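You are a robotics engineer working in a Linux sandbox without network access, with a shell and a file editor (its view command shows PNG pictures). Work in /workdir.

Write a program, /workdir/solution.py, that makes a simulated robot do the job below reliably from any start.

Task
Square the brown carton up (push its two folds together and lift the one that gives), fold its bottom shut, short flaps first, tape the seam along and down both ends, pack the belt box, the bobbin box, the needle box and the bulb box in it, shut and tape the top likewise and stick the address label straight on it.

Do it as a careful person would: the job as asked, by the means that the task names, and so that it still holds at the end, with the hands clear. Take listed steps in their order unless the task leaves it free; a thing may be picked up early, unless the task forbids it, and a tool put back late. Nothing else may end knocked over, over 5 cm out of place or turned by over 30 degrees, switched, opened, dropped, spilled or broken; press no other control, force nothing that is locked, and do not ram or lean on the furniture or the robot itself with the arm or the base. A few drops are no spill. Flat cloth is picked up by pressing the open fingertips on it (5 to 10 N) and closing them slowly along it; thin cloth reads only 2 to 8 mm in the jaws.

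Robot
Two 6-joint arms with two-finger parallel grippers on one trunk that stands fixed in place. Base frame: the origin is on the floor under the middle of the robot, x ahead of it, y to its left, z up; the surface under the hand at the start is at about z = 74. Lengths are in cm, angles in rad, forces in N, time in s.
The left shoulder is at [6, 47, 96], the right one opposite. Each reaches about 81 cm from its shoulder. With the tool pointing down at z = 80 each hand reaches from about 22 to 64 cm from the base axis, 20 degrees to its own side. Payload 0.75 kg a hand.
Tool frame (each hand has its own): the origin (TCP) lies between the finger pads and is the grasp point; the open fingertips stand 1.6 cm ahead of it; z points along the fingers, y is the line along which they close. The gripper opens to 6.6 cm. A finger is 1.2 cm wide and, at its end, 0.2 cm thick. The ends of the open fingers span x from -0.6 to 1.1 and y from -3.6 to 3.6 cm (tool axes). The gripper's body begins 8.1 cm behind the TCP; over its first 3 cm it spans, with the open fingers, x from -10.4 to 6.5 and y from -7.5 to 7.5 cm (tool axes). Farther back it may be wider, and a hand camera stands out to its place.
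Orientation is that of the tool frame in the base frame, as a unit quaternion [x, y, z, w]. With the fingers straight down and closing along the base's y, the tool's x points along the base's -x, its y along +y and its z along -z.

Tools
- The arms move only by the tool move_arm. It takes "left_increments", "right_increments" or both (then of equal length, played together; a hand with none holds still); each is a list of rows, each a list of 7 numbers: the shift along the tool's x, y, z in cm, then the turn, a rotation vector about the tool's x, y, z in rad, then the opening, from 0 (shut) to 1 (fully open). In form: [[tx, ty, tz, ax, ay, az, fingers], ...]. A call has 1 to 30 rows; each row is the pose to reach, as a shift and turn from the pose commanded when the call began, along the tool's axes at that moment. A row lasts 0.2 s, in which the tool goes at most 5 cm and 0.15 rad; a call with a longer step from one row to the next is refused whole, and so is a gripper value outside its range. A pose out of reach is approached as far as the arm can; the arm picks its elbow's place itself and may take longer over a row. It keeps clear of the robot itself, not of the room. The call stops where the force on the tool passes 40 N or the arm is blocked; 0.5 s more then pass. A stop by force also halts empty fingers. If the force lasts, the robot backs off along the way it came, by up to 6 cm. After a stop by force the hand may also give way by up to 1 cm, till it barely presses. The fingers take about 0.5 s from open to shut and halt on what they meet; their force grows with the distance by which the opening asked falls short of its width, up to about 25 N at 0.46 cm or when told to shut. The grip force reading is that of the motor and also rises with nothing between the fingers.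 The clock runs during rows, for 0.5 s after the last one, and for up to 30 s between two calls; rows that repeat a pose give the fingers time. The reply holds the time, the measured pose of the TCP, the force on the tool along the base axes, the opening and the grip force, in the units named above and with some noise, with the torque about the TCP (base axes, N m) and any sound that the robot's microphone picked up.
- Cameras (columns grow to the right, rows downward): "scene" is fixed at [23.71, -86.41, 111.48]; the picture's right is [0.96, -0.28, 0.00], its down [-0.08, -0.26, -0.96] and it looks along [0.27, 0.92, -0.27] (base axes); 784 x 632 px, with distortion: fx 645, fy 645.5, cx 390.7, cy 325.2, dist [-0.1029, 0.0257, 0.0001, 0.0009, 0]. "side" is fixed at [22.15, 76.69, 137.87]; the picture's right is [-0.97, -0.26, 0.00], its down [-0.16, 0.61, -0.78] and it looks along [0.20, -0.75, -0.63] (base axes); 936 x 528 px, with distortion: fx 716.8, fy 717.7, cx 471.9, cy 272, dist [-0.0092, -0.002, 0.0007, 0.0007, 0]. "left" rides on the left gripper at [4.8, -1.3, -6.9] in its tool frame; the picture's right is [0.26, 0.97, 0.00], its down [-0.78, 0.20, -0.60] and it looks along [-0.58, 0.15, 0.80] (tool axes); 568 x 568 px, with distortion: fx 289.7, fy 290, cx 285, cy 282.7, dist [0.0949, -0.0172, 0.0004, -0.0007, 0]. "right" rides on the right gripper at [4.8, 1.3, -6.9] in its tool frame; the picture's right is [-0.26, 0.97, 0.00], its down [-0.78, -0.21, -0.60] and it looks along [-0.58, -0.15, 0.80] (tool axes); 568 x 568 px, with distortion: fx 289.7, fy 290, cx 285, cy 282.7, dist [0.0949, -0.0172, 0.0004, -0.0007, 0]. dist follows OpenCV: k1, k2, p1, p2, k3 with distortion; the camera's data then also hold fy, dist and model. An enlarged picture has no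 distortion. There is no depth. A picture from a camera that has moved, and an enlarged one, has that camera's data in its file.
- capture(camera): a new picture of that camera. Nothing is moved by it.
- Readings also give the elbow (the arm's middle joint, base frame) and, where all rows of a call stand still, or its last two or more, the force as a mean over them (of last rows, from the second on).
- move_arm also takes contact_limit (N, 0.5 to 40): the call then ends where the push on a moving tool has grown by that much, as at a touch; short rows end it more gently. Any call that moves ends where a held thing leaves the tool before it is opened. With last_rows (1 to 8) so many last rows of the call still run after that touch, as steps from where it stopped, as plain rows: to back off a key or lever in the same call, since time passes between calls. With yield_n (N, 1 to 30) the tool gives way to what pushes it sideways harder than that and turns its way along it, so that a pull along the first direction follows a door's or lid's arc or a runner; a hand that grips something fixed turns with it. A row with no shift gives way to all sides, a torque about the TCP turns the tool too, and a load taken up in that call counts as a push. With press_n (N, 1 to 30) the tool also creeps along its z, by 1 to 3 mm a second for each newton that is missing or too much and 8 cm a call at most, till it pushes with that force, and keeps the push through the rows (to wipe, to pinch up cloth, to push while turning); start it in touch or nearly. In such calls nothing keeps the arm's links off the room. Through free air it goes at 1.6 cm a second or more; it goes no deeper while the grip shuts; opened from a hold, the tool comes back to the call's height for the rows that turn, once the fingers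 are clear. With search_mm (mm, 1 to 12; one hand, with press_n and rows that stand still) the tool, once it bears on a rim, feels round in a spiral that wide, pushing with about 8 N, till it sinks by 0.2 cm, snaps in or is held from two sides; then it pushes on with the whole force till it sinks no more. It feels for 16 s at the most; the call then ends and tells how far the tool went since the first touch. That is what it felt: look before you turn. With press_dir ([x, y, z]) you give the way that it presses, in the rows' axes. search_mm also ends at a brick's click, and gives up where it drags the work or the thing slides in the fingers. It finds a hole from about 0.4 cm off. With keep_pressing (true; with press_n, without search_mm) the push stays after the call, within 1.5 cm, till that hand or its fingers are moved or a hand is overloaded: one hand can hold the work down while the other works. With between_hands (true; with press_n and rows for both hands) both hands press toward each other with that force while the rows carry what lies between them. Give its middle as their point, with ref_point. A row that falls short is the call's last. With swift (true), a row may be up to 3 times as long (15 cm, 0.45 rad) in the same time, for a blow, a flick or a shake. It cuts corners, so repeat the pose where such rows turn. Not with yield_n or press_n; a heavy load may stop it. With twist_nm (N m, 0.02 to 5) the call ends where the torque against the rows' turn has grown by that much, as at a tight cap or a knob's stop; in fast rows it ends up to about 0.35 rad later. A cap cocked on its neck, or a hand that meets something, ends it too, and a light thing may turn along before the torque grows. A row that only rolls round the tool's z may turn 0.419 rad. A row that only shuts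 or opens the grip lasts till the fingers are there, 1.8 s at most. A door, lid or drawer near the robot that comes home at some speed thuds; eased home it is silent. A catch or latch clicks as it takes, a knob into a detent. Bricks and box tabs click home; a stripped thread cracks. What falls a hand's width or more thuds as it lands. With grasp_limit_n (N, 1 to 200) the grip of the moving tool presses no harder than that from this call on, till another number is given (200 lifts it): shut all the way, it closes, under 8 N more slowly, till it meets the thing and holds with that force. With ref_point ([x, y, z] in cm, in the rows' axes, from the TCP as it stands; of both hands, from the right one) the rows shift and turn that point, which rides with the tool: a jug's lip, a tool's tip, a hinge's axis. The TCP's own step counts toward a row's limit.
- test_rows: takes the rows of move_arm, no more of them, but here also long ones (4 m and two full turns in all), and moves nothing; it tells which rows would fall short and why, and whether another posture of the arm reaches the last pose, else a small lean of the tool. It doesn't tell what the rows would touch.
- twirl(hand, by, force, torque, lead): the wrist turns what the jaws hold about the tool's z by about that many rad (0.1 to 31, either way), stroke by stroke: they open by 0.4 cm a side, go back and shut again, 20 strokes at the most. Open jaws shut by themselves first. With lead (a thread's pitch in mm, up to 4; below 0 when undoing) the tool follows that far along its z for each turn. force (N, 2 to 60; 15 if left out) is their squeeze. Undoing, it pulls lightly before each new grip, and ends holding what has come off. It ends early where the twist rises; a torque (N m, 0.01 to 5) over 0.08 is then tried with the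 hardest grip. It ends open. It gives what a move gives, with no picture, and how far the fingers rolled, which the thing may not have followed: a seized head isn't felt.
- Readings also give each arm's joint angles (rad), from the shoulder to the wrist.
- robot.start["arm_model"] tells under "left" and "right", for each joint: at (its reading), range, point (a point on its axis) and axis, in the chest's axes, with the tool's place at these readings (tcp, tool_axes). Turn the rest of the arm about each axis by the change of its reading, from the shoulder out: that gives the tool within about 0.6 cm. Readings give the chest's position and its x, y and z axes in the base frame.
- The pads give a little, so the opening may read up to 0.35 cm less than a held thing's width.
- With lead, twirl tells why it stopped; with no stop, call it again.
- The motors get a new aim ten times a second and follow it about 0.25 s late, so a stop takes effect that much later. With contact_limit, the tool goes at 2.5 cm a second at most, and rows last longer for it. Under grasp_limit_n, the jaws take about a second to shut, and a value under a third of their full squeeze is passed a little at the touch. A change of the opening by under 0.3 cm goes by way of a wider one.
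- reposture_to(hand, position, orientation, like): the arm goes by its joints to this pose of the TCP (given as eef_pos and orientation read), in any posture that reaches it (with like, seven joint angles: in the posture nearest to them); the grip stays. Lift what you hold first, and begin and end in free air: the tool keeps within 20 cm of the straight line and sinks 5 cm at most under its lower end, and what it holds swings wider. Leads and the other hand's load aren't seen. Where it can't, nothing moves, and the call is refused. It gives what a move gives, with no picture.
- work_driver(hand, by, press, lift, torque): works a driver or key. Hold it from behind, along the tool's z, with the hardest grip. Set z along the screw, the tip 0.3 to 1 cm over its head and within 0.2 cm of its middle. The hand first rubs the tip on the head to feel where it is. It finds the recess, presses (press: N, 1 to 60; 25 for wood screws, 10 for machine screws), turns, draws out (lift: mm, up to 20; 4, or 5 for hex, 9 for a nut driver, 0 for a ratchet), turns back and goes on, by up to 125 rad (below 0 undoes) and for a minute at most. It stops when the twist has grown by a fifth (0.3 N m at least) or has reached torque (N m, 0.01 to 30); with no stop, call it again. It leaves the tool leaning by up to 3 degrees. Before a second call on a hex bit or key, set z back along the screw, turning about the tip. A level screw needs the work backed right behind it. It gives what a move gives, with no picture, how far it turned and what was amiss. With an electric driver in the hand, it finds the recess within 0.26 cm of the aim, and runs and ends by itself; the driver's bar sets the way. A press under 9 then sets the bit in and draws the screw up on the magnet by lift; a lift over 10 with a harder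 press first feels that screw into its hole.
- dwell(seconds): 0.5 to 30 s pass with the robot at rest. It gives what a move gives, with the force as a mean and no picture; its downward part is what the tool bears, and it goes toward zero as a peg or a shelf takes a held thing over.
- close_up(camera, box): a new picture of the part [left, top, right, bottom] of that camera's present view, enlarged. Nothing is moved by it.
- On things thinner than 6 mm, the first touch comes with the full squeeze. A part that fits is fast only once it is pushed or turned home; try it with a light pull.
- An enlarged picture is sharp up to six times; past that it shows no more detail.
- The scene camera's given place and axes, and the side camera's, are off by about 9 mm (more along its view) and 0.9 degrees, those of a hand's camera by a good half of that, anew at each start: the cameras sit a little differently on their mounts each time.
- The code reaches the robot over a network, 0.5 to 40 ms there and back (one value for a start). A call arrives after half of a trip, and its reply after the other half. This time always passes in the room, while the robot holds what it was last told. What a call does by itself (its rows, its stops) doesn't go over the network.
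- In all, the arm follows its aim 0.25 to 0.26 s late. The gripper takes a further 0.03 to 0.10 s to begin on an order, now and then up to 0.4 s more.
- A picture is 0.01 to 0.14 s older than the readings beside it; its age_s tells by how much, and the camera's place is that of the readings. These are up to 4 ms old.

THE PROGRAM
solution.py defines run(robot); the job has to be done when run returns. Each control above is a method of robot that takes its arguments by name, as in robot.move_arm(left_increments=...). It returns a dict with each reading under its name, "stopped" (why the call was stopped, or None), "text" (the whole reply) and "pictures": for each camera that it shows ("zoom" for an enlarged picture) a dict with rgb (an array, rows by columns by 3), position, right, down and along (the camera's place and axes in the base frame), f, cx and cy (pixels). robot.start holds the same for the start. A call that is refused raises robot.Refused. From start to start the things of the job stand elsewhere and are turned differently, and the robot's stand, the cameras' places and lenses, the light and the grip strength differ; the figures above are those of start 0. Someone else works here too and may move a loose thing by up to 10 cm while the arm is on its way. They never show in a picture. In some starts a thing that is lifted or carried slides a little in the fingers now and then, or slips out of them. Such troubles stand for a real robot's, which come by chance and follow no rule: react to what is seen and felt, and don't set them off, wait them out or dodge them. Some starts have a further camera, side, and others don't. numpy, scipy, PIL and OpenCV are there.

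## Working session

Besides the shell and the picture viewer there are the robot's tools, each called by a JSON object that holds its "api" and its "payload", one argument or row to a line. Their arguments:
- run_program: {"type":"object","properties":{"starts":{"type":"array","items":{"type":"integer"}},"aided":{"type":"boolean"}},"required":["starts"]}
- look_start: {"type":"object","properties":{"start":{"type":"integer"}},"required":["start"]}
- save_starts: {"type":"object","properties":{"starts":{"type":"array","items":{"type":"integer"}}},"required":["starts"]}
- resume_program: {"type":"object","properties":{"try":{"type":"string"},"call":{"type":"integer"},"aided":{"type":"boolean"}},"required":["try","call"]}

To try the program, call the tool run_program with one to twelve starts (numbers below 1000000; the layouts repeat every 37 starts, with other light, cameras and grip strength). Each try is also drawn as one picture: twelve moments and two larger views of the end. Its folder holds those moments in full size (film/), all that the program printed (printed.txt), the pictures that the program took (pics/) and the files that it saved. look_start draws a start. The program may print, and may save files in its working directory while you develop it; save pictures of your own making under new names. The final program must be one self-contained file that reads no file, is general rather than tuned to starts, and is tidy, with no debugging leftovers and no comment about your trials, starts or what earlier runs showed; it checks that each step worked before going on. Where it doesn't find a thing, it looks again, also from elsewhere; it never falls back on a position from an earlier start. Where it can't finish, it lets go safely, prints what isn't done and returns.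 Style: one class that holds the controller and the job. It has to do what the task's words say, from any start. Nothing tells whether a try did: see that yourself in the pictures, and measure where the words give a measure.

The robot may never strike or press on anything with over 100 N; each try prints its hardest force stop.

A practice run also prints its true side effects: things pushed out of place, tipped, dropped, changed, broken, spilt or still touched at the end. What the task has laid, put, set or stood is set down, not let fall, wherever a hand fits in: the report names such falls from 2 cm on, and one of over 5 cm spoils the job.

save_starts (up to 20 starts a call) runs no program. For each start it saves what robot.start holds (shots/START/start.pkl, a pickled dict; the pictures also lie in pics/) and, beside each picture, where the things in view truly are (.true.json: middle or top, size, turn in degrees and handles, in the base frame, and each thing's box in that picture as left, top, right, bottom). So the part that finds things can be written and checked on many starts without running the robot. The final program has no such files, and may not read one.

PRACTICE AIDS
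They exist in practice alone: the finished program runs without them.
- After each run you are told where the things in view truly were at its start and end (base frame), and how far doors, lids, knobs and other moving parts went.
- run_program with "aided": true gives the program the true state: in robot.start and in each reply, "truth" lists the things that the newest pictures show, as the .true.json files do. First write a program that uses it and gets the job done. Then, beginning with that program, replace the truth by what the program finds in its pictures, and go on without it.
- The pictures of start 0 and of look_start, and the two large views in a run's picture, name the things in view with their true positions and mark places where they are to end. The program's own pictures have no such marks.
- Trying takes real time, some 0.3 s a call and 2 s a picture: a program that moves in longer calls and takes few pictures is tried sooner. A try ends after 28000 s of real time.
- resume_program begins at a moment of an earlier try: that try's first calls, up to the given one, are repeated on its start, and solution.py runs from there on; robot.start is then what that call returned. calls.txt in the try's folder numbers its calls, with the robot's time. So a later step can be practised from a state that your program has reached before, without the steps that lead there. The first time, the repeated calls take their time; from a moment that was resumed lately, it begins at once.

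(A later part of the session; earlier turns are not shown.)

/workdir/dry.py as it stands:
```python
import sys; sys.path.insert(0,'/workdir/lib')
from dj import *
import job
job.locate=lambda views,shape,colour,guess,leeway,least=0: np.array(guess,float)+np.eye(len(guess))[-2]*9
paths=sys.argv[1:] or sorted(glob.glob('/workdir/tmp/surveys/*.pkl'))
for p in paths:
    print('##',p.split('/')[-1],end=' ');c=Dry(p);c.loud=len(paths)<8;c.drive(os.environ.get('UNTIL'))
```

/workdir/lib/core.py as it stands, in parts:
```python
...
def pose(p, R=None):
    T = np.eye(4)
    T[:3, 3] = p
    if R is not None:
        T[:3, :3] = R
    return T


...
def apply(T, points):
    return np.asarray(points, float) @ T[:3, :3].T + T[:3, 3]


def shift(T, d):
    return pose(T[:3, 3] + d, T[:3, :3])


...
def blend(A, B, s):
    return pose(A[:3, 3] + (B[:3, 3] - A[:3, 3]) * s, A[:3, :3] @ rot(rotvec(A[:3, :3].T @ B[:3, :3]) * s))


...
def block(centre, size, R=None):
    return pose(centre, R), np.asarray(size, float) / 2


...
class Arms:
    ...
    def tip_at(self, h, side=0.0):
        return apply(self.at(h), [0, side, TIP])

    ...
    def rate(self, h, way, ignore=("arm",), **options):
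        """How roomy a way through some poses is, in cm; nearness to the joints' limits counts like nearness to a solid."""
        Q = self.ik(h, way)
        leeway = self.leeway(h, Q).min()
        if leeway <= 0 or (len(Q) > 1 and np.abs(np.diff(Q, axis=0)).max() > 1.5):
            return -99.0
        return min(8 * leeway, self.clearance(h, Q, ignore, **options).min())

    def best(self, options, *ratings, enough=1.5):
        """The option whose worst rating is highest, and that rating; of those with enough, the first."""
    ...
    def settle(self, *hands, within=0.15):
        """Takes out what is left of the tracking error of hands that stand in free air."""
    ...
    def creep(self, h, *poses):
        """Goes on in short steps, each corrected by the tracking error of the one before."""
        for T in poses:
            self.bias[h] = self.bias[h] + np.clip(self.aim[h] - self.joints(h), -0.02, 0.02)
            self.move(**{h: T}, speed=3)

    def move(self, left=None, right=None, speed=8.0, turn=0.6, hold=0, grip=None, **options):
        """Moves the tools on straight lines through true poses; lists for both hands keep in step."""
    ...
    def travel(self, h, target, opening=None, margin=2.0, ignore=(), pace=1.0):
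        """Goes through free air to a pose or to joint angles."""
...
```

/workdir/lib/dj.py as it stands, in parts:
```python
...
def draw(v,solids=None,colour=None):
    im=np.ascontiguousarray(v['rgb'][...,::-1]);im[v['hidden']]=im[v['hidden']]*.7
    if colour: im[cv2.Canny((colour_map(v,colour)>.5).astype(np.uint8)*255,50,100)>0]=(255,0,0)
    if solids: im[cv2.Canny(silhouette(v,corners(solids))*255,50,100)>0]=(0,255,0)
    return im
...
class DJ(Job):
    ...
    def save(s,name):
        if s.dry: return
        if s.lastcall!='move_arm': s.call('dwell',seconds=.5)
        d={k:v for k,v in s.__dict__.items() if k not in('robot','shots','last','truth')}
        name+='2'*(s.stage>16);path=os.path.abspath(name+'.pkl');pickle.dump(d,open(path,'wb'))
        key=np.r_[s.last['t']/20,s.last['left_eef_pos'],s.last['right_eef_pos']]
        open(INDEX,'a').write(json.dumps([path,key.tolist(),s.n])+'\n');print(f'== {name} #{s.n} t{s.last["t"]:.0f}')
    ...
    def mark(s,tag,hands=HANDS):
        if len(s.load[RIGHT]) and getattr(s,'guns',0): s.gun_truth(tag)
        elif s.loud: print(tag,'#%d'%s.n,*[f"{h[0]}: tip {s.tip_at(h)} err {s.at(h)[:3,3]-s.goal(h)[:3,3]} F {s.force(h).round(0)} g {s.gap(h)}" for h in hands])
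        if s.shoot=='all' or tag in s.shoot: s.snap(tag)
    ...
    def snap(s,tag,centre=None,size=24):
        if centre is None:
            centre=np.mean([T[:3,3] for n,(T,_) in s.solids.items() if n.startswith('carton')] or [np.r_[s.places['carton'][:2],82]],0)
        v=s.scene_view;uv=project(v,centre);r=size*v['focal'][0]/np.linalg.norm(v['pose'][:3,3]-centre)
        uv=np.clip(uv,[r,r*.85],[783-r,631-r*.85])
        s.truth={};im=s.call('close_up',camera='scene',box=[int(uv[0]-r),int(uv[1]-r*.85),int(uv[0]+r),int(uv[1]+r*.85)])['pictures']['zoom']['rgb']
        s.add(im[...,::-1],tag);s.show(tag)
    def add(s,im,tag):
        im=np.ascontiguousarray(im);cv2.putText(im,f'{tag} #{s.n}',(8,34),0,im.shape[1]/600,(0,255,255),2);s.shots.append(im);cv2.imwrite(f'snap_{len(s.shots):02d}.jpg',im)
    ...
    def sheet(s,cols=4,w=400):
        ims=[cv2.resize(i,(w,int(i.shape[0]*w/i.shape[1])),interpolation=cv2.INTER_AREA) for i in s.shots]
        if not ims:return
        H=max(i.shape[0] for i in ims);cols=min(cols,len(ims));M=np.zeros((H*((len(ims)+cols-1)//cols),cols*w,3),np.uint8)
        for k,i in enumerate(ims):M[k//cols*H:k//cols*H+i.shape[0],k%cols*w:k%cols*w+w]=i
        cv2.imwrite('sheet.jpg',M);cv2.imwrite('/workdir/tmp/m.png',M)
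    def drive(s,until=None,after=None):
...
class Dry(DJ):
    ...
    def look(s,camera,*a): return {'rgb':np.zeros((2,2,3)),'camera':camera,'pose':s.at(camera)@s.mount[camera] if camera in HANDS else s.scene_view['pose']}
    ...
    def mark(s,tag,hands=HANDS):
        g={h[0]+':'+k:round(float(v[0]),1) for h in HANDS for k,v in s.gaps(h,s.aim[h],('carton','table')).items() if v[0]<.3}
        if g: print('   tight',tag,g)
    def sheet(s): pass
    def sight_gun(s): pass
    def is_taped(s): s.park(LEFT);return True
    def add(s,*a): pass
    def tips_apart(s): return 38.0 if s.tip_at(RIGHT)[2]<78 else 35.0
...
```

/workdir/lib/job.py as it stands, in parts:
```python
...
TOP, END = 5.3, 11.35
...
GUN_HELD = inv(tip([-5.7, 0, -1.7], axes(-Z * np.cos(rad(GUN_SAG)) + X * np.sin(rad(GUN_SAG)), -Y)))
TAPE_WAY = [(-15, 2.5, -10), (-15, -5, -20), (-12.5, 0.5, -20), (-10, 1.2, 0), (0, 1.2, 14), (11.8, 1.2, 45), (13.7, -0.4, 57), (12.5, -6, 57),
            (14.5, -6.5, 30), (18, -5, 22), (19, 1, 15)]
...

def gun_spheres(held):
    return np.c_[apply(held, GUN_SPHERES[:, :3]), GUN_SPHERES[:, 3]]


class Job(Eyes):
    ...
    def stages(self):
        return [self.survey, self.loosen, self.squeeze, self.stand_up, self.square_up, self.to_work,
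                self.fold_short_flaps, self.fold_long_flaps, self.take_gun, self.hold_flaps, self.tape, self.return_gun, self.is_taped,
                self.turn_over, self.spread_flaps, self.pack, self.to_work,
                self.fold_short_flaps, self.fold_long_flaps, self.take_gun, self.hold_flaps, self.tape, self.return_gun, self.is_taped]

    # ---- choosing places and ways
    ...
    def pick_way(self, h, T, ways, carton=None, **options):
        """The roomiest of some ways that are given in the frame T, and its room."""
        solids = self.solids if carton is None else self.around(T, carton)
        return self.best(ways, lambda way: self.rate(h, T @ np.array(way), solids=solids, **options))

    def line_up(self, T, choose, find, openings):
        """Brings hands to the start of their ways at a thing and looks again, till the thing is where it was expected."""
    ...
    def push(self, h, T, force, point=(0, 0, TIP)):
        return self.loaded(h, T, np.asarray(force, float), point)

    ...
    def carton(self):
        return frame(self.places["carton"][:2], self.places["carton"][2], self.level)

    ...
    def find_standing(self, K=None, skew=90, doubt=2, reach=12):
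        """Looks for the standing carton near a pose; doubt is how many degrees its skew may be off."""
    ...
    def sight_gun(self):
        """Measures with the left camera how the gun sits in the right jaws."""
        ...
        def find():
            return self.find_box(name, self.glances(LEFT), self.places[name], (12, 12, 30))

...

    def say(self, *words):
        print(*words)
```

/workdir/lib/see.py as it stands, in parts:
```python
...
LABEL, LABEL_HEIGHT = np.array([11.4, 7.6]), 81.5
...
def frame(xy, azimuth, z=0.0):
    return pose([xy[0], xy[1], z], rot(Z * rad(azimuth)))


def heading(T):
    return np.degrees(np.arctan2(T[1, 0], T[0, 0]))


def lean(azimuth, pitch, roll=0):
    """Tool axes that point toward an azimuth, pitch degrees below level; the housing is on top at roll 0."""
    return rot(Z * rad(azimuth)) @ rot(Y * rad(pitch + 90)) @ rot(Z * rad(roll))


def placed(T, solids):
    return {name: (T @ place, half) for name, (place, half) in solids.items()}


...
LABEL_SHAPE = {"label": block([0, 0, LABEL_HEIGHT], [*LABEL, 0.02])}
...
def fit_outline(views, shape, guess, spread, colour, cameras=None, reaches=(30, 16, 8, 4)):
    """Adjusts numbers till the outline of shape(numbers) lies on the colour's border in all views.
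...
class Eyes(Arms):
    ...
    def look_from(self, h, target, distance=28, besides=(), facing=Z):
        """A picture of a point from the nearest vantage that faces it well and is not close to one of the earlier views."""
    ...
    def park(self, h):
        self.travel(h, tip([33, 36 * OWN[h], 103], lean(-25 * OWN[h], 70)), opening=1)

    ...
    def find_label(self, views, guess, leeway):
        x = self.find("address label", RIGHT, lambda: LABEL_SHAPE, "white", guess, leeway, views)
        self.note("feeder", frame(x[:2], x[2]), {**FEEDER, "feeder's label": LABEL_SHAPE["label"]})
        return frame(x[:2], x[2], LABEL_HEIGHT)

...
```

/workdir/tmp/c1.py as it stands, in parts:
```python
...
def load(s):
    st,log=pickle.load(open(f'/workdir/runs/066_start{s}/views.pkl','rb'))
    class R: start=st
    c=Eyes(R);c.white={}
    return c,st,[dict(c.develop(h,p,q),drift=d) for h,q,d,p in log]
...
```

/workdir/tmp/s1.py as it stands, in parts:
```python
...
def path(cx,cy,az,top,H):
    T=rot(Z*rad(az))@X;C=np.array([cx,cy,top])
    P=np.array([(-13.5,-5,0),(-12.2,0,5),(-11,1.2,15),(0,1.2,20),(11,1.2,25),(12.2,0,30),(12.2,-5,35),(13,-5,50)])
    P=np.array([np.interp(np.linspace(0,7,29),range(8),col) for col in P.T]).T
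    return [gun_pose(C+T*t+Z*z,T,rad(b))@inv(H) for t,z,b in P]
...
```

{"api": "resume_program", "payload": {
  "try": "087_start3",
  "call": 583,
  "aided": true
}}

```text
start 3: the program ran to its end; ended at 973 s after 31 calls; force stops 0; side effects: pk label is still touched; picture: runs/088_start3/film.png
truly, at the start (base frame, cm): brown carton middle [49.9, 3.3, 74.2], turned -92.0 degrees; belt box middle [59.5, 30.8, 75.9], turned -90.0 degrees; brown carton inside top [45.4, 3.5, 81.8], turned -92.0 degrees; bobbin box middle [51.0, 30.7, 75.8], turned -95.0 degrees; needle box middle [41.2, 35.8, 75.6], turned -4.0 degrees; bulb box middle [40.8, 27.3, 76.1], turned 1.0 degrees; address label middle [71.2, -20.6, 81.5], turned -88.0 degrees; brown carton back bottom flap middle [40.6, -11.4, 75.1], turned to 0.0 degrees (shut 90.0, open 0.0); brown carton right bottom flap middle [40.9, -14.9, 74.4], turned to -0.0 degrees (shut 90.0, open 0.0); brown carton front bottom flap middle [41.0, 3.6, 74.2], turned to 0.0 degrees (shut 90.0, open 0.0); brown carton back wall middle [49.5, -11.6, 75.1], turned to 178.0 degrees (shut 90.0, open 0.0); brown carton left bottom flap middle [41.5, 7.1, 74.8], turned to 0.0 degrees (shut 90.0, open 0.0); brown carton right wall middle [49.4, -15.2, 74.4], turned to 2.0 degrees (shut 90.0, open 0.0); brown carton left wall middle [50.0, 6.8, 74.8], turned to 2.0 degrees (shut 90.0, open 0.0); brown carton back top flap middle [58.3, -11.9, 75.1], turned to 0.0 degrees (shut 90.0, open 0.0); brown carton right top flap middle [57.8, -15.4, 74.4], turned to -0.0 degrees (shut 90.0, open 0.0)
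truly, at the end (base frame, cm): brown carton middle [35.6, -13.9, 79.2], turned 148.0 degrees; address label middle [38.0, -10.4, 84.5], turned -121.0 degrees; brown carton front top flap middle [37.7, -10.6, 84.3], turned to 90.4 degrees (shut 90.0, open 0.0); brown carton right top flap middle [33.4, -3.3, 83.7], turned to 93.8 degrees (shut 90.0, open 0.0); brown carton left top flap middle [45.8, -11.2, 83.9], turned to 90.3 degrees (shut 90.0, open 0.0); brown carton back top flap middle [41.5, -3.9, 84.3], turned to 90.3 degrees (shut 90.0, open 0.0); brown carton right wall middle [30.1, -1.3, 79.2], turned to 88.9 degrees (shut 90.0, open 0.0); brown carton left wall middle [49.1, -13.2, 79.2], turned to 88.9 degrees (shut 90.0, open 0.0); brown carton back wall middle [43.5, -0.7, 79.2], turned to 91.1 degrees (shut 90.0, open 0.0); brown carton back bottom flap middle [41.5, -3.9, 74.2], turned to 90.0 degrees (shut 90.0, open 0.0); label feeder middle [73.8, -20.5, 77.7], turned -88.0 degrees; red tape gun middle [60.2, -39.2, 76.9], turned 15.0 degrees; order tray middle [49.5, 31.2, 74.6], turned -92.0 degrees
truly, parts that move: brown carton back bottom flap turns from 90 (shut) to 0 (open) degrees: 0 at the start, 0 to 90 on the way, 90 at the end; brown carton right bottom flap turns from 90 (shut) to 0 (open) degrees: -0 at the start, -0 to -0 on the way, -0 at the end; brown carton front bottom flap turns from 90 (shut) to 0 (open) degrees: 0 at the start, 0 to 0 on the way, 0 at the end; brown carton back wall turns from 90 (shut) to 0 (open) degrees: 178 at the start, 91.1 to 178 on the way, 91.1 at the end; brown carton left bottom flap turns from 90 (shut) to 0 (open) degrees: 0 at the start, 0 to 89.7 on the way, 89.7 at the end; brown carton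 right wall turns from 90 (shut) to 0 (open) degrees: 2 at the start, 2 to 88.9 on the way, 88.9 at the end; brown carton left wall turns from 90 (shut) to 0 (open) degrees: 2 at the start, 2 to 88.9 on the way, 88.9 at the end; brown carton back top flap turns from 90 (shut) to 0 (open) degrees: 0 at the start, 0 to 90.5 on the way, 90.3 at the end
rw:89
a36 590 tipR [2.2 3.3 5.8] tipL [ 28.9 -34.7  18.8] g 0.0 {'centre': [39.1, -11.1, 87.9], 'yaw': -121.0, 'tilt': 40, 'foot_top_z': [84.5, 91.4]} None []
   T a24 [35.7, -14.0, 79.2]y148.0t90 bbf:90 btf:90 ftf:90 lbf:90 ltf:91 rtf:94 rw:89
a24 592 tipR [3.2 3.2 4. ] tipL [ 28.9 -34.7  18.8] g 0.0 {'centre': [38.8, -10.7, 87.1], 'yaw': -121.0, 'tilt': 28, 'foot_top_z': [84.5, 89.6]} None []
   T a12 [35.7, -14.0, 79.2]y148.0t90 bbf:90 btf:90 ftf:90 lbf:90 ltf:91 rtf:94 rw:89
a12 594 tipR [3.9 3.4 2. ] tipL [ 28.9 -34.7  18.8] g 0.0 {'centre': [38.3, -10.7, 86.1], 'yaw': -121.0, 'tilt': 15, 'foot_top_z': [84.4, 87.7]} None []
   T a7 [35.7, -14.0, 79.2]y148.0t90 bbf:90 btf:90 ftf:90 lbf:90 ltf:91 rtf:94 rw:89
a7 596 tipR [4.  3.4 1.1] tipL [ 28.9 -34.7  18.8] g 0.0 {'centre': [38.3, -10.7, 85.6], 'yaw': -121.0, 'tilt': 1, 'foot_top_z': [84.4, 86.8]} None []
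[(90, 35, -99.0), (90, 45, -99.0), (105, 35, np.float64(-0.1)), (105, 45, np.float64(0.1)), (120, 35, np.float64(-0.2)), (120, 45, np.float64(-0.7))]
== laid2 #597 t958
   T pin [35.6, -13.9, 79.2]y148.0t90 bbf:90 btf:90 ftf:90 lbf:90 ltf:90 rtf:94 rw:89
pin 603 tipR [4.1 3.3 1. ] tipL [-1.2  3.3  0.7] g 0.0 {'centre': [38.3, -10.6, 85.6], 'yaw': -121.0, 'tilt': 1, 'foot_top_z': [84.4, 86.7]} None []
   T open [35.6, -13.9, 79.2]y148.0t90 bbf:90 btf:90 ftf:90 lbf:90 ltf:90 rtf:94 rw:89
open 605 tipR [4.1 3.3 1. ] tipL [-1.2  3.3  0.7] g 1.2 {'centre': [38.1, -10.5, 85.3], 'yaw': -121.0, 'tilt': 1, 'foot_top_z': [84.4, 86.1]} None []
   T back1 [35.6, -13.9, 79.2]y148.0t90 bbf:90 btf:90 ftf:90 lbf:90 ltf:90 rtf:94 rw:89
back1 607 tipR [4.9 3.4 1.5] tipL [-1.2  3.3  0.7] g 1.2 {'centre': [38.2, -10.5, 85.3], 'yaw': -121.0, 'tilt': 1, 'foot_top_z': [84.4, 86.1]} None []
   T back2 [35.6, -13.9, 79.2]y148.0t90 bbf:90 btf:90 ftf:90 lbf:90 ltf:90 rtf:94 rw:89
back2 609 tipR [5.8 3.3 1.8] tipL [-1.2  3.3  0.7] g 1.2 {'centre': [38.0, -10.4, 84.5], 'yaw': -121.0, 'tilt': 1, 'foot_top_z': [84.4, 84.6]} None []
   T back3.5 [35.6, -13.9, 79.2]y148.0t90 bbf:90 btf:90 ftf:90 lbf:90 ltf:90 rtf:94 rw:89
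back3.5 611 tipR [7.5 3.3 2. ] tipL [-1.2  3.3  0.7] g 1.2 {'centre': [38.0, -10.4, 84.5], 'yaw': -121.0, 'tilt': 1, 'foot_top_z': [84.4, 84.7]} None []
   T back6 [35.6, -13.9, 79.2]y148.0t90 bbf:90 btf:90 ftf:90 lbf:90 ltf:90 rtf:94 rw:89
back6 613 tipR [10.   3.3  2.6] tipL [-1.2  3.3  0.7] g 1.2 {'centre': [38.0, -10.4, 84.5], 'yaw': -121.0, 'tilt': 1, 'foot_top_z': [84.4, 84.7]} None []
== released2 #614 t973
```

View /workdir/tmp/m.png

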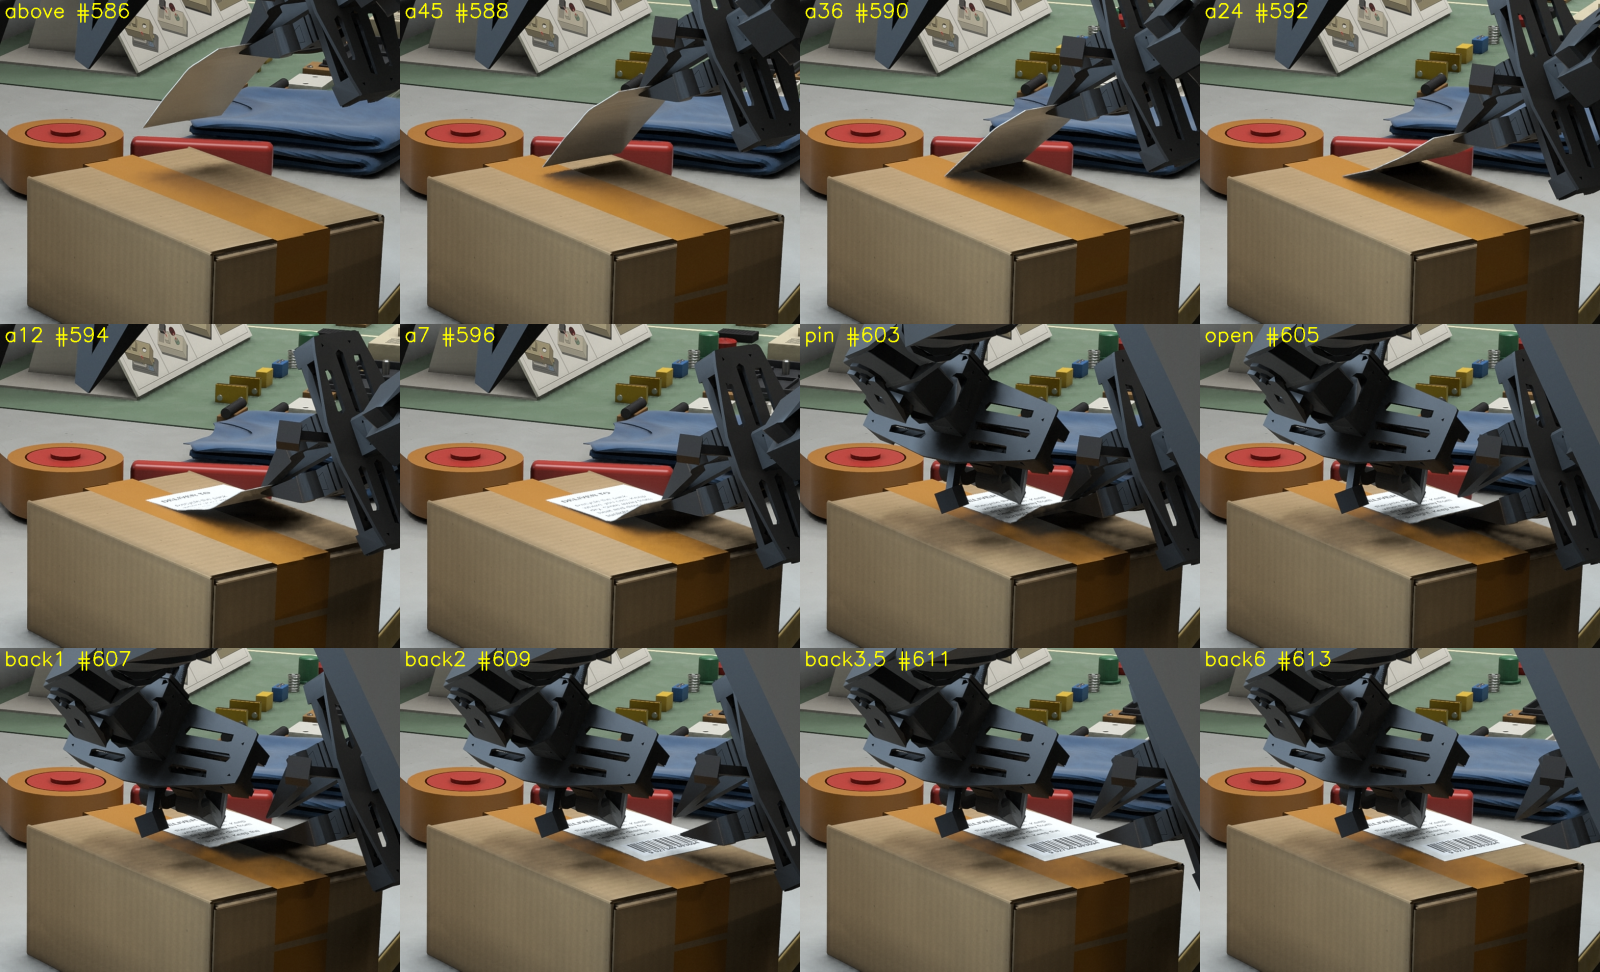

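```bash
cd /workdir
cat > solution.py <<'E'
import sys; sys.path.insert(0,'/workdir/lib')
from dj import *
def run(robot):
    c=DJ(robot)
    try: job(c)
    finally: c.sheet()
def job(c):
    K=c.carton();P=apply(K,[0,0,TOP+2])
    def see(tag):
        c.snap(tag,P,14);t=c.truth.get('address label',{});k=c.truth.get('brown carton')
        print(tag,c.n,'tipR',apply(inv(K),c.tip_at(RIGHT))-Z*TOP,'g',c.gap(RIGHT),{k:v for k,v in t.items() if k not in('name','box','size')},c.heard)
    c.show=lambda *a:0
    def lay(t,z,p=32): return K@tip([t,3.3,TOP+z],lean(180,p,90))
    c.move(grip={RIGHT:.18},hold=2);see('open')
    for d in(1,2,3.5,6):
        c.move(right=lay(4+d,1.4+d*.2),speed=3);see(f'back{d}')
    def dab(t,y,z): return K@tip([t,y,TOP+z],lean(180,65,0))
    print(c.rate(RIGHT,[dab(t,3.3,z) for t in(-5,5) for z in(0,3)],touch=('carton',),opening=.7))
    c.travel(RIGHT,dab(-4,3.3,3),opening=0,margin=1)
    # light sideways drag on the last strip, to learn whether it already sticks
    c.move(right=[dab(4.5,3.3,3),c.push(RIGHT,dab(4.5,3.3,0),-2*Z)],speed=4,hold=1);see('touch')
    c.move(right=c.push(RIGHT,dab(4.5,5.3,0),-2*Z),speed=2,hold=1);see('drag');print(c.truth.get('brown carton'))
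    c.move(right=dab(4.5,5.3,2))
    for opening in(.75,0):
        c.move(right=dab(-4.6,3.3,2),grip={RIGHT:opening},hold=2)
        c.move(right=[T for t in np.linspace(-4.6,4.6,5) for T in(dab(t,3.3,1.2),c.push(RIGHT,dab(t,3.3,0),-9*Z),c.push(RIGHT,dab(t,3.3,0),-10*Z),dab(t,3.3,1.2))],speed=5);see('dabs')
    c.park(RIGHT);see('end');c.save('dabbed')
E
```

```text
(no output)
```

{"api": "resume_program", "payload": {
  "try": "088_start3",
  "call": 597,
  "aided": true
}}

```text
start 3: the program crashed; ended at 1005 s after 28 calls; force stops 0; side effects: none; picture: runs/089_start3/film.png
truly, at the start (base frame, cm): brown carton middle [49.9, 3.3, 74.2], turned -92.0 degrees; belt box middle [59.5, 30.8, 75.9], turned -90.0 degrees; brown carton inside top [45.4, 3.5, 81.8], turned -92.0 degrees; bobbin box middle [51.0, 30.7, 75.8], turned -95.0 degrees; needle box middle [41.2, 35.8, 75.6], turned -4.0 degrees; bulb box middle [40.8, 27.3, 76.1], turned 1.0 degrees; address label middle [71.2, -20.6, 81.5], turned -88.0 degrees; brown carton back bottom flap middle [40.6, -11.4, 75.1], turned to 0.0 degrees (shut 90.0, open 0.0); brown carton right bottom flap middle [40.9, -14.9, 74.4], turned to -0.0 degrees (shut 90.0, open 0.0); brown carton front bottom flap middle [41.0, 3.6, 74.2], turned to 0.0 degrees (shut 90.0, open 0.0); brown carton back wall middle [49.5, -11.6, 75.1], turned to 178.0 degrees (shut 90.0, open 0.0); brown carton left bottom flap middle [41.5, 7.1, 74.8], turned to 0.0 degrees (shut 90.0, open 0.0); brown carton right wall middle [49.4, -15.2, 74.4], turned to 2.0 degrees (shut 90.0, open 0.0); brown carton left wall middle [50.0, 6.8, 74.8], turned to 2.0 degrees (shut 90.0, open 0.0); brown carton back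 top flap middle [58.3, -11.9, 75.1], turned to 0.0 degrees (shut 90.0, open 0.0); brown carton right top flap middle [57.8, -15.4, 74.4], turned to -0.0 degrees (shut 90.0, open 0.0)
truly, at the end (base frame, cm): brown carton middle [35.2, -14.9, 79.2], turned 153.0 degrees; address label middle [37.3, -11.3, 84.5], turned -116.0 degrees; brown carton front top flap middle [36.9, -11.5, 84.3], turned to 90.3 degrees (shut 90.0, open 0.0); brown carton left top flap middle [45.1, -11.4, 83.9], turned to 90.4 degrees (shut 90.0, open 0.0); order tray middle [49.5, 31.2, 74.6], turned -92.0 degrees; brown carton left wall middle [48.5, -13.1, 79.2], turned to 88.9 degrees (shut 90.0, open 0.0); brown carton right top flap middle [32.0, -4.6, 83.7], turned to 93.8 degrees (shut 90.0, open 0.0); brown carton back top flap middle [40.2, -4.5, 84.3], turned to 90.3 degrees (shut 90.0, open 0.0); brown carton front bottom flap middle [36.9, -11.5, 74.2], turned to 90.0 degrees (shut 90.0, open 0.0); folded blue t-shirt middle [47.9, -61.4, 77.1], turned -89.0 degrees; red tape gun middle [60.2, -39.2, 76.9], turned 15.0 degrees; folded blue t-shirt middle [48.9, -61.0, 75.0], turned -91.0 degrees; brown carton right wall middle [28.6, -2.9, 79.2], turned to 88.9 degrees (shut 90.0, open 0.0); brown carton back wall middle [41.9, -1.1, 79.2], turned to 91.1 degrees (shut 90.0, open 0.0); brown carton back bottom flap middle [40.2, -4.5, 74.2], turned to 90.0 degrees (shut 90.0, open 0.0)
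truly, parts that move: brown carton back bottom flap turns from 90 (shut) to 0 (open) degrees: 0 at the start, 0 to 90 on the way, 90 at the end; brown carton right bottom flap turns from 90 (shut) to 0 (open) degrees: -0 at the start, -0 to -0 on the way, -0 at the end; brown carton front bottom flap turns from 90 (shut) to 0 (open) degrees: 0 at the start, 0 to 90 on the way, 90 at the end; brown carton back wall turns from 90 (shut) to 0 (open) degrees: 178 at the start, 91.1 to 178 on the way, 91.1 at the end; brown carton left bottom flap turns from 90 (shut) to 0 (open) degrees: 0 at the start, 0 to 0 on the way, 0 at the end; brown carton right wall turns from 90 (shut) to 0 (open) degrees: 2 at the start, 2 to 88.9 on the way, 88.9 at the end; brown carton left wall turns from 90 (shut) to 0 (open) degrees: 2 at the start, 2 to 88.9 on the way, 88.9 at the end; brown carton back top flap turns from 90 (shut) to 0 (open) degrees: 0 at the start, 0 to 90.4 on the way, 90.3 at the end
resume /workdir/runs/088_start3/laid2.pkl 0.03
open 599 tipR [4.  3.3 1. ] g 1.2 {'centre': [38.0, -10.5, 85.3], 'yaw': -121.0, 'tilt': 8, 'foot_top_z': [84.4, 86.1]} []
back1 601 tipR [4.9 3.4 1.4] g 1.2 {'centre': [38.0, -10.5, 85.3], 'yaw': -121.0, 'tilt': 8, 'foot_top_z': [84.4, 86.1]} []
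back2 603 tipR [6.  3.3 1.8] g 1.2 {'centre': [38.0, -10.5, 84.6], 'yaw': -121.0, 'tilt': 1, 'foot_top_z': [84.4, 84.7]} []
back3.5 605 tipR [7.5 3.4 2.1] g 1.2 {'centre': [38.0, -10.5, 84.6], 'yaw': -121.0, 'tilt': 1, 'foot_top_z': [84.4, 84.7]} []
back6 607 tipR [10.   3.3  2.5] g 1.2 {'centre': [38.0, -10.5, 84.6], 'yaw': -121.0, 'tilt': 1, 'foot_top_z': [84.4, 84.7]} []
3.2770465312340034
touch 611 tipR [4.4 3.4 0.2] g 0.0 {'centre': [38.0, -10.5, 84.5], 'yaw': -121.0, 'tilt': 0, 'foot_top_z': [84.4, 84.6]} []
drag 613 tipR [4.5 5.  0.2] g 0.0 {'centre': [37.3, -11.3, 84.5], 'yaw': -116.0, 'tilt': 0, 'foot_top_z': [84.4, 84.6]} []
{'name': 'brown carton', 'centre': [35.2, -14.9, 79.2], 'size': [22.0, 10.1, 0.4], 'yaw': 153.0, 'tilt': 90, 'foot_top_z': [74.2, 84.3]}
dabs 618 tipR [4.4 3.2 1.2] g 4.92 {'centre': [37.3, -11.3, 84.5], 'yaw': -116.0, 'tilt': 0, 'foot_top_z': [84.4, 84.5]} []
dabs 622 tipR [4.7 3.4 1. ] g 0.0 {'centre': [37.3, -11.3, 84.5], 'yaw': -116.0, 'tilt': 0, 'foot_top_z': [84.4, 84.5]} []
end 624 tipR [-9.3 26.8 18.6] g 6.55 {'centre': [37.3, -11.3, 84.5], 'yaw': -116.0, 'tilt': 0, 'foot_top_z': [84.4, 84.5]} []
Traceback (most recent call last):
  File "solution.py", line 5, in run
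    try: job(c)
         ~~~^^^
  File "solution.py", line 27, in job
    c.park(RIGHT);see('end');c.save('dabbed')
                             ~~~~~~^^^^^^^^^^
  File "/workdir/lib/dj.py", line 29, in save
    name+='2'*(s.stage>16);path=os.path.abspath(name+'.pkl');pickle.dump(d,open(path,'wb'))
                                                             ~~~~~~~~~~~^^^^^^^^^^^^^^^^^^^
AttributeError: Can't get local object 'job.<locals>.<lambda>'
```

```bash
cd /workdir
python - <<'E'
import re
s=open('lib/job.py').read()
s=s.replace('''def gun_spheres(held):''','''def label_at(along, height, pitch):
    """The label with its pinched point at a place, that end sloping down toward the free one."""
    return pose([along, 0, height], rot(Y * rad(pitch))) @ pose(X * (LABEL[0] / 2 - BITE))


def on_label(roll):
    return tip([BITE - LABEL[0] / 2, 0, 0], lean(0, 0, 90 * roll))


def hanging_label(sag):
    """The pinched third of the label and the rest, which hangs from it."""
    length, width = LABEL
    return {"label end": block([-length / 3, 0, 0], [length / 3, width, 0.02]),
            **placed(pose(-X * length / 6, rot(Y * rad(sag))), {"label": block([length / 3, 0, 0], [length * 2 / 3, width, 0.02])})}


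def gun_spheres(held):''')
s=s.replace('''TAPE_WAY = [''','''BITE, LABEL_SIDE = 1.6, 3.3
TAPE_WAY = [''')
s=s.replace('''self.return_gun, self.is_taped]
''','''self.return_gun, self.is_taped,
                self.take_label, self.stick_label]
''')
s=s.replace('''    def say(self, *words):''','''    # ---- the label

    def peel_way(self, L, roll, solids=None):
        """From before the label's overhang to it, and up and back with it."""
        ways = [[label_at(BITE - LABEL[0] / 2 + ahead, z, pitch) @ on_label(roll) for ahead, z in ((-4, 1), (-2.2, 0), (0, 0), (0, 0.8), (-1.5, 3), (-4, 9))]
                for pitch in (32, 38, 26, 44, 50)]
        return self.best(ways, lambda way: self.rate(RIGHT, L @ np.array(way), touch=("feeder",), opening=0.5, solids=solids), enough=1.0)

    def label_way(self, K, grip):
        """The label's place on the carton, and the way that lands its free end first and then draws the fingers out from under it."""
        free = LABEL[0] - BITE
        steps = [(LABEL[0] / 2 - free * np.cos(a), free * np.sin(a) + z) for a, z in zip(rad([43, 43, 36, 24, 12, 7]), (3, 0, 0, 0, 0, 0))]
        options = [(spot, [spot @ label_at(*step, pitch) @ grip for step in steps + [(-6, 1.8), (-8, 2.4), (-8, 6)]])
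                   for pitch in (32, 38) for turn in (180, 0) for side in (1, -1) for spot in [K @ frame((0, side * LABEL_SIDE), turn, TOP)]]
        return self.best(options, lambda option: self.rate(RIGHT, option[1], ("arm", "carton"), opening=0.2), enough=1.0)

    def label_options(self, K, solids=None):
        """The roll of the hand that leaves it most room at both the feeder and the carton, and that room."""
        L = frame(self.places["address label"][:2], self.places["address label"][2], LABEL_HEIGHT)
        return self.best((1, -1), lambda roll: self.peel_way(L, roll, solids)[1], lambda roll: self.label_way(K, on_label(roll))[1], enough=1.0)

    def take_label(self):
        """Pinches the label's overhang and draws it off the feeder."""
        self.park(LEFT)
        x = self.places["address label"]
        above = self.look_from(RIGHT, [*x[:2], LABEL_HEIGHT])
        L = self.find_label([above, self.look("scene")], x, (12, 12, 30))
        roll = self.label_options(self.carton())[0]
        L, ways = self.line_up(L, lambda h, L: self.peel_way(L, roll),
                               lambda: self.find_label([self.look(RIGHT), above], self.places["address label"], (12, 12, 30)), {RIGHT: 0.8})
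        way = list(L @ np.array(ways[RIGHT]))
        self.say("label", self.places["address label"], roll)
        self.move(right=way[1], grip={RIGHT: 0.45}, speed=5)
        self.creep(RIGHT, blend(way[1], way[2], 0.6), way[2])
        self.mark("at label")
        self.move(right=way[3], grip={RIGHT: 0}, speed=1.5, hold=3, grasp_limit_n=200)
        self.mark("label pinched")
        self.move(right=way[4:], speed=4)
        self.held = inv(on_label(roll))
        self.load[RIGHT] = np.c_[apply(self.held, [(0, 0, -0.5), (3.5, 0, -1.5)]), [3.8, 3.8]]
        self.mark("label up")

    def sight_label(self):
        """Measures with the left camera how the label sits in the right jaws."""
        T = self.at(RIGHT) @ self.held
        views = [self.look_from(LEFT, T[:3, 3], 26, facing=T[:3, 2])]
        x, tally = fit_outline(views, lambda x: placed(T @ frame(x[:2], x[2]), hanging_label(x[3])), [0, 0, 0, 14], [0.7, 0.7, 6, 4], "white",
                               reaches=(40, 24, 14, 8, 5, 4))
        self.say("label in hand", x, tally)
        self.sketch(views[0], placed(T @ frame(x[:2], x[2]), hanging_label(x[3])), "white")
        self.held = self.held @ frame(x[:2], x[2])

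    def stick_label(self):
        """Lays the label on the carton's top, along the seam, and presses it on all over."""
        spot, way = self.label_way(self.carton(), inv(self.held))[0]
        self.travel(RIGHT, way[0], margin=1.5, pace=0.5)
        self.sight_label()
        self.load[RIGHT] = np.zeros((0, 4))
        spot, way = self.label_way(self.find_standing(), inv(self.held))[0]
        self.move(right=way[0], speed=4)
        self.settle(RIGHT)
        self.creep(RIGHT, *way[1:6])
        self.mark("label laid")
        self.move(grip={RIGHT: 0.18}, hold=2)
        self.move(right=way[6:], speed=3)
        self.mark("label free")
        self.park(LEFT)
        views = [self.look_from(RIGHT, spot[:3, 3]), self.look("scene")]
        x = self.find("address label", RIGHT, lambda: placed(pose(Z * (spot[2, 3] - LABEL_HEIGHT)), LABEL_SHAPE), "white",
                      np.r_[spot[:2, 3], heading(spot)], (6, 6, 30), views)
        self.say("label off by", (inv(spot) @ frame(x[:2], x[2]))[:2, 3], heading(inv(spot) @ frame(x[:2], x[2])))
        spot = frame(x[:2], x[2], spot[2, 3])
        dabs = self.pick_way(RIGHT, spot, [[tip([along, 0, 1.2], lean(turn, pitch)) for along in np.linspace(-4.6, 4.6, 5)]
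                                           for pitch in (65, 55, 75, 45) for turn in (0, 180)], touch=("carton",), opening=0.75)[0]
        dabs = spot @ np.array(dabs)
        self.travel(RIGHT, shift(dabs[0], Z * 2), opening=0.75, margin=1.5)
        for opening, row in ((0.75, dabs), (0, dabs[::-1])):
            self.move(grip={RIGHT: opening}, hold=2)
            self.move(right=[P for T in row for P in (T, *(self.push(RIGHT, shift(T, -Z * 1.2), -force * Z) for force in (9, 10)), T)], speed=5)
        self.move(right=shift(dabs[0], Z * 5))
        self.park(RIGHT)
        self.mark("label stuck")

    def say(self, *words):''')
open('lib/job.py','w').write(s)
s=open('lib/dj.py').read()
s=s.replace('''    def add(s,im,tag):''','''    def sketch(s,v,solids,colour):
        if not s.dry: s.add(draw(v,solids,colour),'fit')
    def add(s,im,tag):''',1)
s=s.replace("    def sight_gun(s): pass\n","    def sight_gun(s): pass\n    def sight_label(s): T=s.at(RIGHT)@s.held;s.look_from(LEFT,T[:3,3],26,facing=T[:3,2])\n")
open('lib/dj.py','w').write(s)
E
cat > solution.py <<'E'
import sys; sys.path.insert(0,'/workdir/lib')
from dj import *
def run(robot):
    c=DJ(robot);c.guns=0;c.watch=0;c.loud=True;c.shoot='all'
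    c.drive()
    print(c.truth.get('address label'),c.truth.get('brown carton'))
E
UNTIL=stick_label python dry.py tmp/surveys/03.pkl
```

```text
## 03.pkl    place [49.9  3.3 -2. ] [49.9  3.3] -2.0 0.9
   floor 73.1 pin -2.0
   tips apart 38.0
   tips apart 35.0
STUCK a hand cannot follow its way ['squeeze:290', 'move:388']
real 0s
```

{"api": "resume_program", "payload": {
  "try": "085_start3",
  "call": 557,
  "aided": true
}}

```text
start 3: the program ran to its end; ended at 1002 s after 49 calls; force stops 0; side effects: none; picture: runs/090_start3/film.png
truly, at the start (base frame, cm): brown carton middle [49.9, 3.3, 74.2], turned -92.0 degrees; belt box middle [59.5, 30.8, 75.9], turned -90.0 degrees; brown carton inside top [45.4, 3.5, 81.8], turned -92.0 degrees; bobbin box middle [51.0, 30.7, 75.8], turned -95.0 degrees; needle box middle [41.2, 35.8, 75.6], turned -4.0 degrees; bulb box middle [40.8, 27.3, 76.1], turned 1.0 degrees; address label middle [71.2, -20.6, 81.5], turned -88.0 degrees; brown carton back bottom flap middle [40.6, -11.4, 75.1], turned to 0.0 degrees (shut 90.0, open 0.0); brown carton right bottom flap middle [40.9, -14.9, 74.4], turned to -0.0 degrees (shut 90.0, open 0.0); brown carton front bottom flap middle [41.0, 3.6, 74.2], turned to 0.0 degrees (shut 90.0, open 0.0); brown carton back wall middle [49.5, -11.6, 75.1], turned to 178.0 degrees (shut 90.0, open 0.0); brown carton left bottom flap middle [41.5, 7.1, 74.8], turned to 0.0 degrees (shut 90.0, open 0.0); brown carton right wall middle [49.4, -15.2, 74.4], turned to 2.0 degrees (shut 90.0, open 0.0); brown carton left wall middle [50.0, 6.8, 74.8], turned to 2.0 degrees (shut 90.0, open 0.0); brown carton back top flap middle [58.3, -11.9, 75.1],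 turned to 0.0 degrees (shut 90.0, open 0.0); brown carton right top flap middle [57.8, -15.4, 74.4], turned to -0.0 degrees (shut 90.0, open 0.0)
truly, at the end (base frame, cm): brown carton middle [31.6, -12.4, 79.2], turned 144.0 degrees; address label middle [34.1, -8.5, 84.5], turned -127.0 degrees; brown carton front top flap middle [33.9, -9.3, 84.3], turned to 90.4 degrees (shut 90.0, open 0.0); brown carton left top flap middle [42.0, -10.5, 83.9], turned to 90.7 degrees (shut 90.0, open 0.0); order tray middle [49.5, 31.2, 74.6], turned -92.0 degrees; brown carton left wall middle [45.1, -12.7, 79.2], turned to 88.9 degrees (shut 90.0, open 0.0); brown carton back top flap middle [38.3, -2.9, 84.3], turned to 90.3 degrees (shut 90.0, open 0.0); brown carton right top flap middle [30.2, -1.7, 83.7], turned to 93.7 degrees (shut 90.0, open 0.0); brown carton front bottom flap middle [33.9, -9.3, 74.2], turned to 90.0 degrees (shut 90.0, open 0.0); red tape gun middle [60.2, -39.2, 76.9], turned 15.0 degrees; folded blue t-shirt middle [47.9, -61.4, 77.1], turned -89.0 degrees; folded blue t-shirt middle [48.9, -61.0, 75.0], turned -91.0 degrees; brown carton back wall middle [40.5, 0.1, 79.2], turned to 91.1 degrees (shut 90.0, open 0.0); brown carton right wall middle [27.1, 0.5, 79.2], turned to 88.9 degrees (shut 90.0, open 0.0); brown carton back bottom flap middle [38.3, -2.9, 74.2], turned to 90.0 degrees (shut 90.0, open 0.0)
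truly, parts that move: brown carton back bottom flap turns from 90 (shut) to 0 (open) degrees: 0 at the start, 0 to 90 on the way, 90 at the end; brown carton right bottom flap turns from 90 (shut) to 0 (open) degrees: -0 at the start, -0 to 89.7 on the way, 89.7 at the end; brown carton front bottom flap turns from 90 (shut) to 0 (open) degrees: 0 at the start, 0 to 90 on the way, 90 at the end; brown carton back wall turns from 90 (shut) to 0 (open) degrees: 178 at the start, 91.1 to 178 on the way, 91.1 at the end; brown carton left bottom flap turns from 90 (shut) to 0 (open) degrees: 0 at the start, 0 to 89.7 on the way, 89.7 at the end; brown carton right wall turns from 90 (shut) to 0 (open) degrees: 2 at the start, 2 to 88.9 on the way, 88.9 at the end; brown carton left wall turns from 90 (shut) to 0 (open) degrees: 2 at the start, 2 to 88.9 on the way, 88.9 at the end; brown carton back top flap turns from 90 (shut) to 0 (open) degrees: 0 at the start, 0 to 90.5 on the way, 90.3 at the end
resume /workdir/runs/085_start3/is_taped2.pkl 0.21
   label [ 70.  -21.3   1.3] 1
at label #568 l: tip [ 32.9  36.2 103.3] err [-0.1  0.2  0.3] F [ 3. -2.  1.] g 6.55 r: tip [ 65.8 -21.4  81.4] err [-0.1 -0.  -0.1] F [-10.  -6.   4.] g 2.98
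   T at label [35.8, -14.0, 79.2]y148.0t90 bbf:90 btf:90 fbf:90 ftf:90 ltf:92 rbf:90 rtf:94 rw:89
label pinched #570 l: tip [ 32.8  36.2 103.3] err [-0.2  0.2  0.3] F [ 3. -1.  0.] g 6.55 r: tip [ 66.1 -21.4  82.3] err [ 0.2  0.  -0. ] F [11.  6. -6.] g 0.0
   T label pinched [35.8, -14.0, 79.2]y148.0t90 bbf:90 btf:90 fbf:90 ftf:90 ltf:92 rbf:90 rtf:94 rw:89
label up #572 l: tip [ 32.8  36.2 103.3] err [-0.2  0.2  0.3] F [ 3. -0. -1.] g 6.55 r: tip [ 62.1 -21.8  90.1] err [ 0.2 -0.3 -0.4] F [10.  4. -6.] g 0.0
   T label up [35.8, -14.0, 79.2]y148.0t90 bbf:90 btf:90 fbf:90 ftf:90 ltf:92 rbf:90 rtf:94 rw:89
== take_label2 #574 t940
   label in hand [ 0.5 -0.2 -0.3 12.9] [[60 60]]
   standing [ 38.9  -7.8 147.8  90.8  90.   87.9  89.7  89.4]
label laid #586 l: tip [ 37.2  -3.7 109.9] err [-0.1 -0.3 -0.1] F [-6.  8. -3.] g 6.55 r: tip [33.6 -8.1 86. ] err [ 0.1  0.  -0. ] F [1. 0. 3.] g 0.0
   T label laid [35.8, -14.0, 79.2]y148.0t90 bbf:90 btf:90 fbf:90 ftf:90 ltf:91 rbf:90 rtf:94 rw:89
label free #589 l: tip [ 37.2  -3.7 109.9] err [-0.1 -0.3 -0. ] F [-9. 12. -7.] g 6.55 r: tip [30.  -6.3 90.2] err [-0.1 -0.3 -0.7] F [ 0. -1. -6.] g 1.2
   T label free [31.6, -12.4, 79.2]y144.0t90 bbf:90 btf:90 fbf:90 ftf:90 ltf:91 rbf:90 rtf:94 rw:89
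   label off by [-4.3 -0.5] -4.74
label stuck #604 l: tip [ 32.7  36.4 103. ] err [-0.3  0.4  0. ] F [ 1. -0. -1.] g 6.55 r: tip [ 32.8 -35.9 103.1] err [-0.2  0.   0.1] F [6. 3. 4.] g 6.55
   T label stuck [31.6, -12.4, 79.2]y144.0t90 bbf:90 btf:90 fbf:90 ftf:90 ltf:91 rtf:94 rw:89
== stick_label2 #606 t1002
real 82s
{'name': 'address label', 'centre': [34.1, -8.5, 84.5], 'size': [7.6, 11.4, 0.0], 'yaw': -127.0, 'tilt': 0, 'foot_top_z': [84.4, 84.5]} {'name': 'brown carton', 'centre': [31.6, -12.4, 79.2], 'size': [22.0, 10.1, 0.4], 'yaw': 144.0, 'tilt': 90, 'foot_top_z': [74.2, 84.3]}
```

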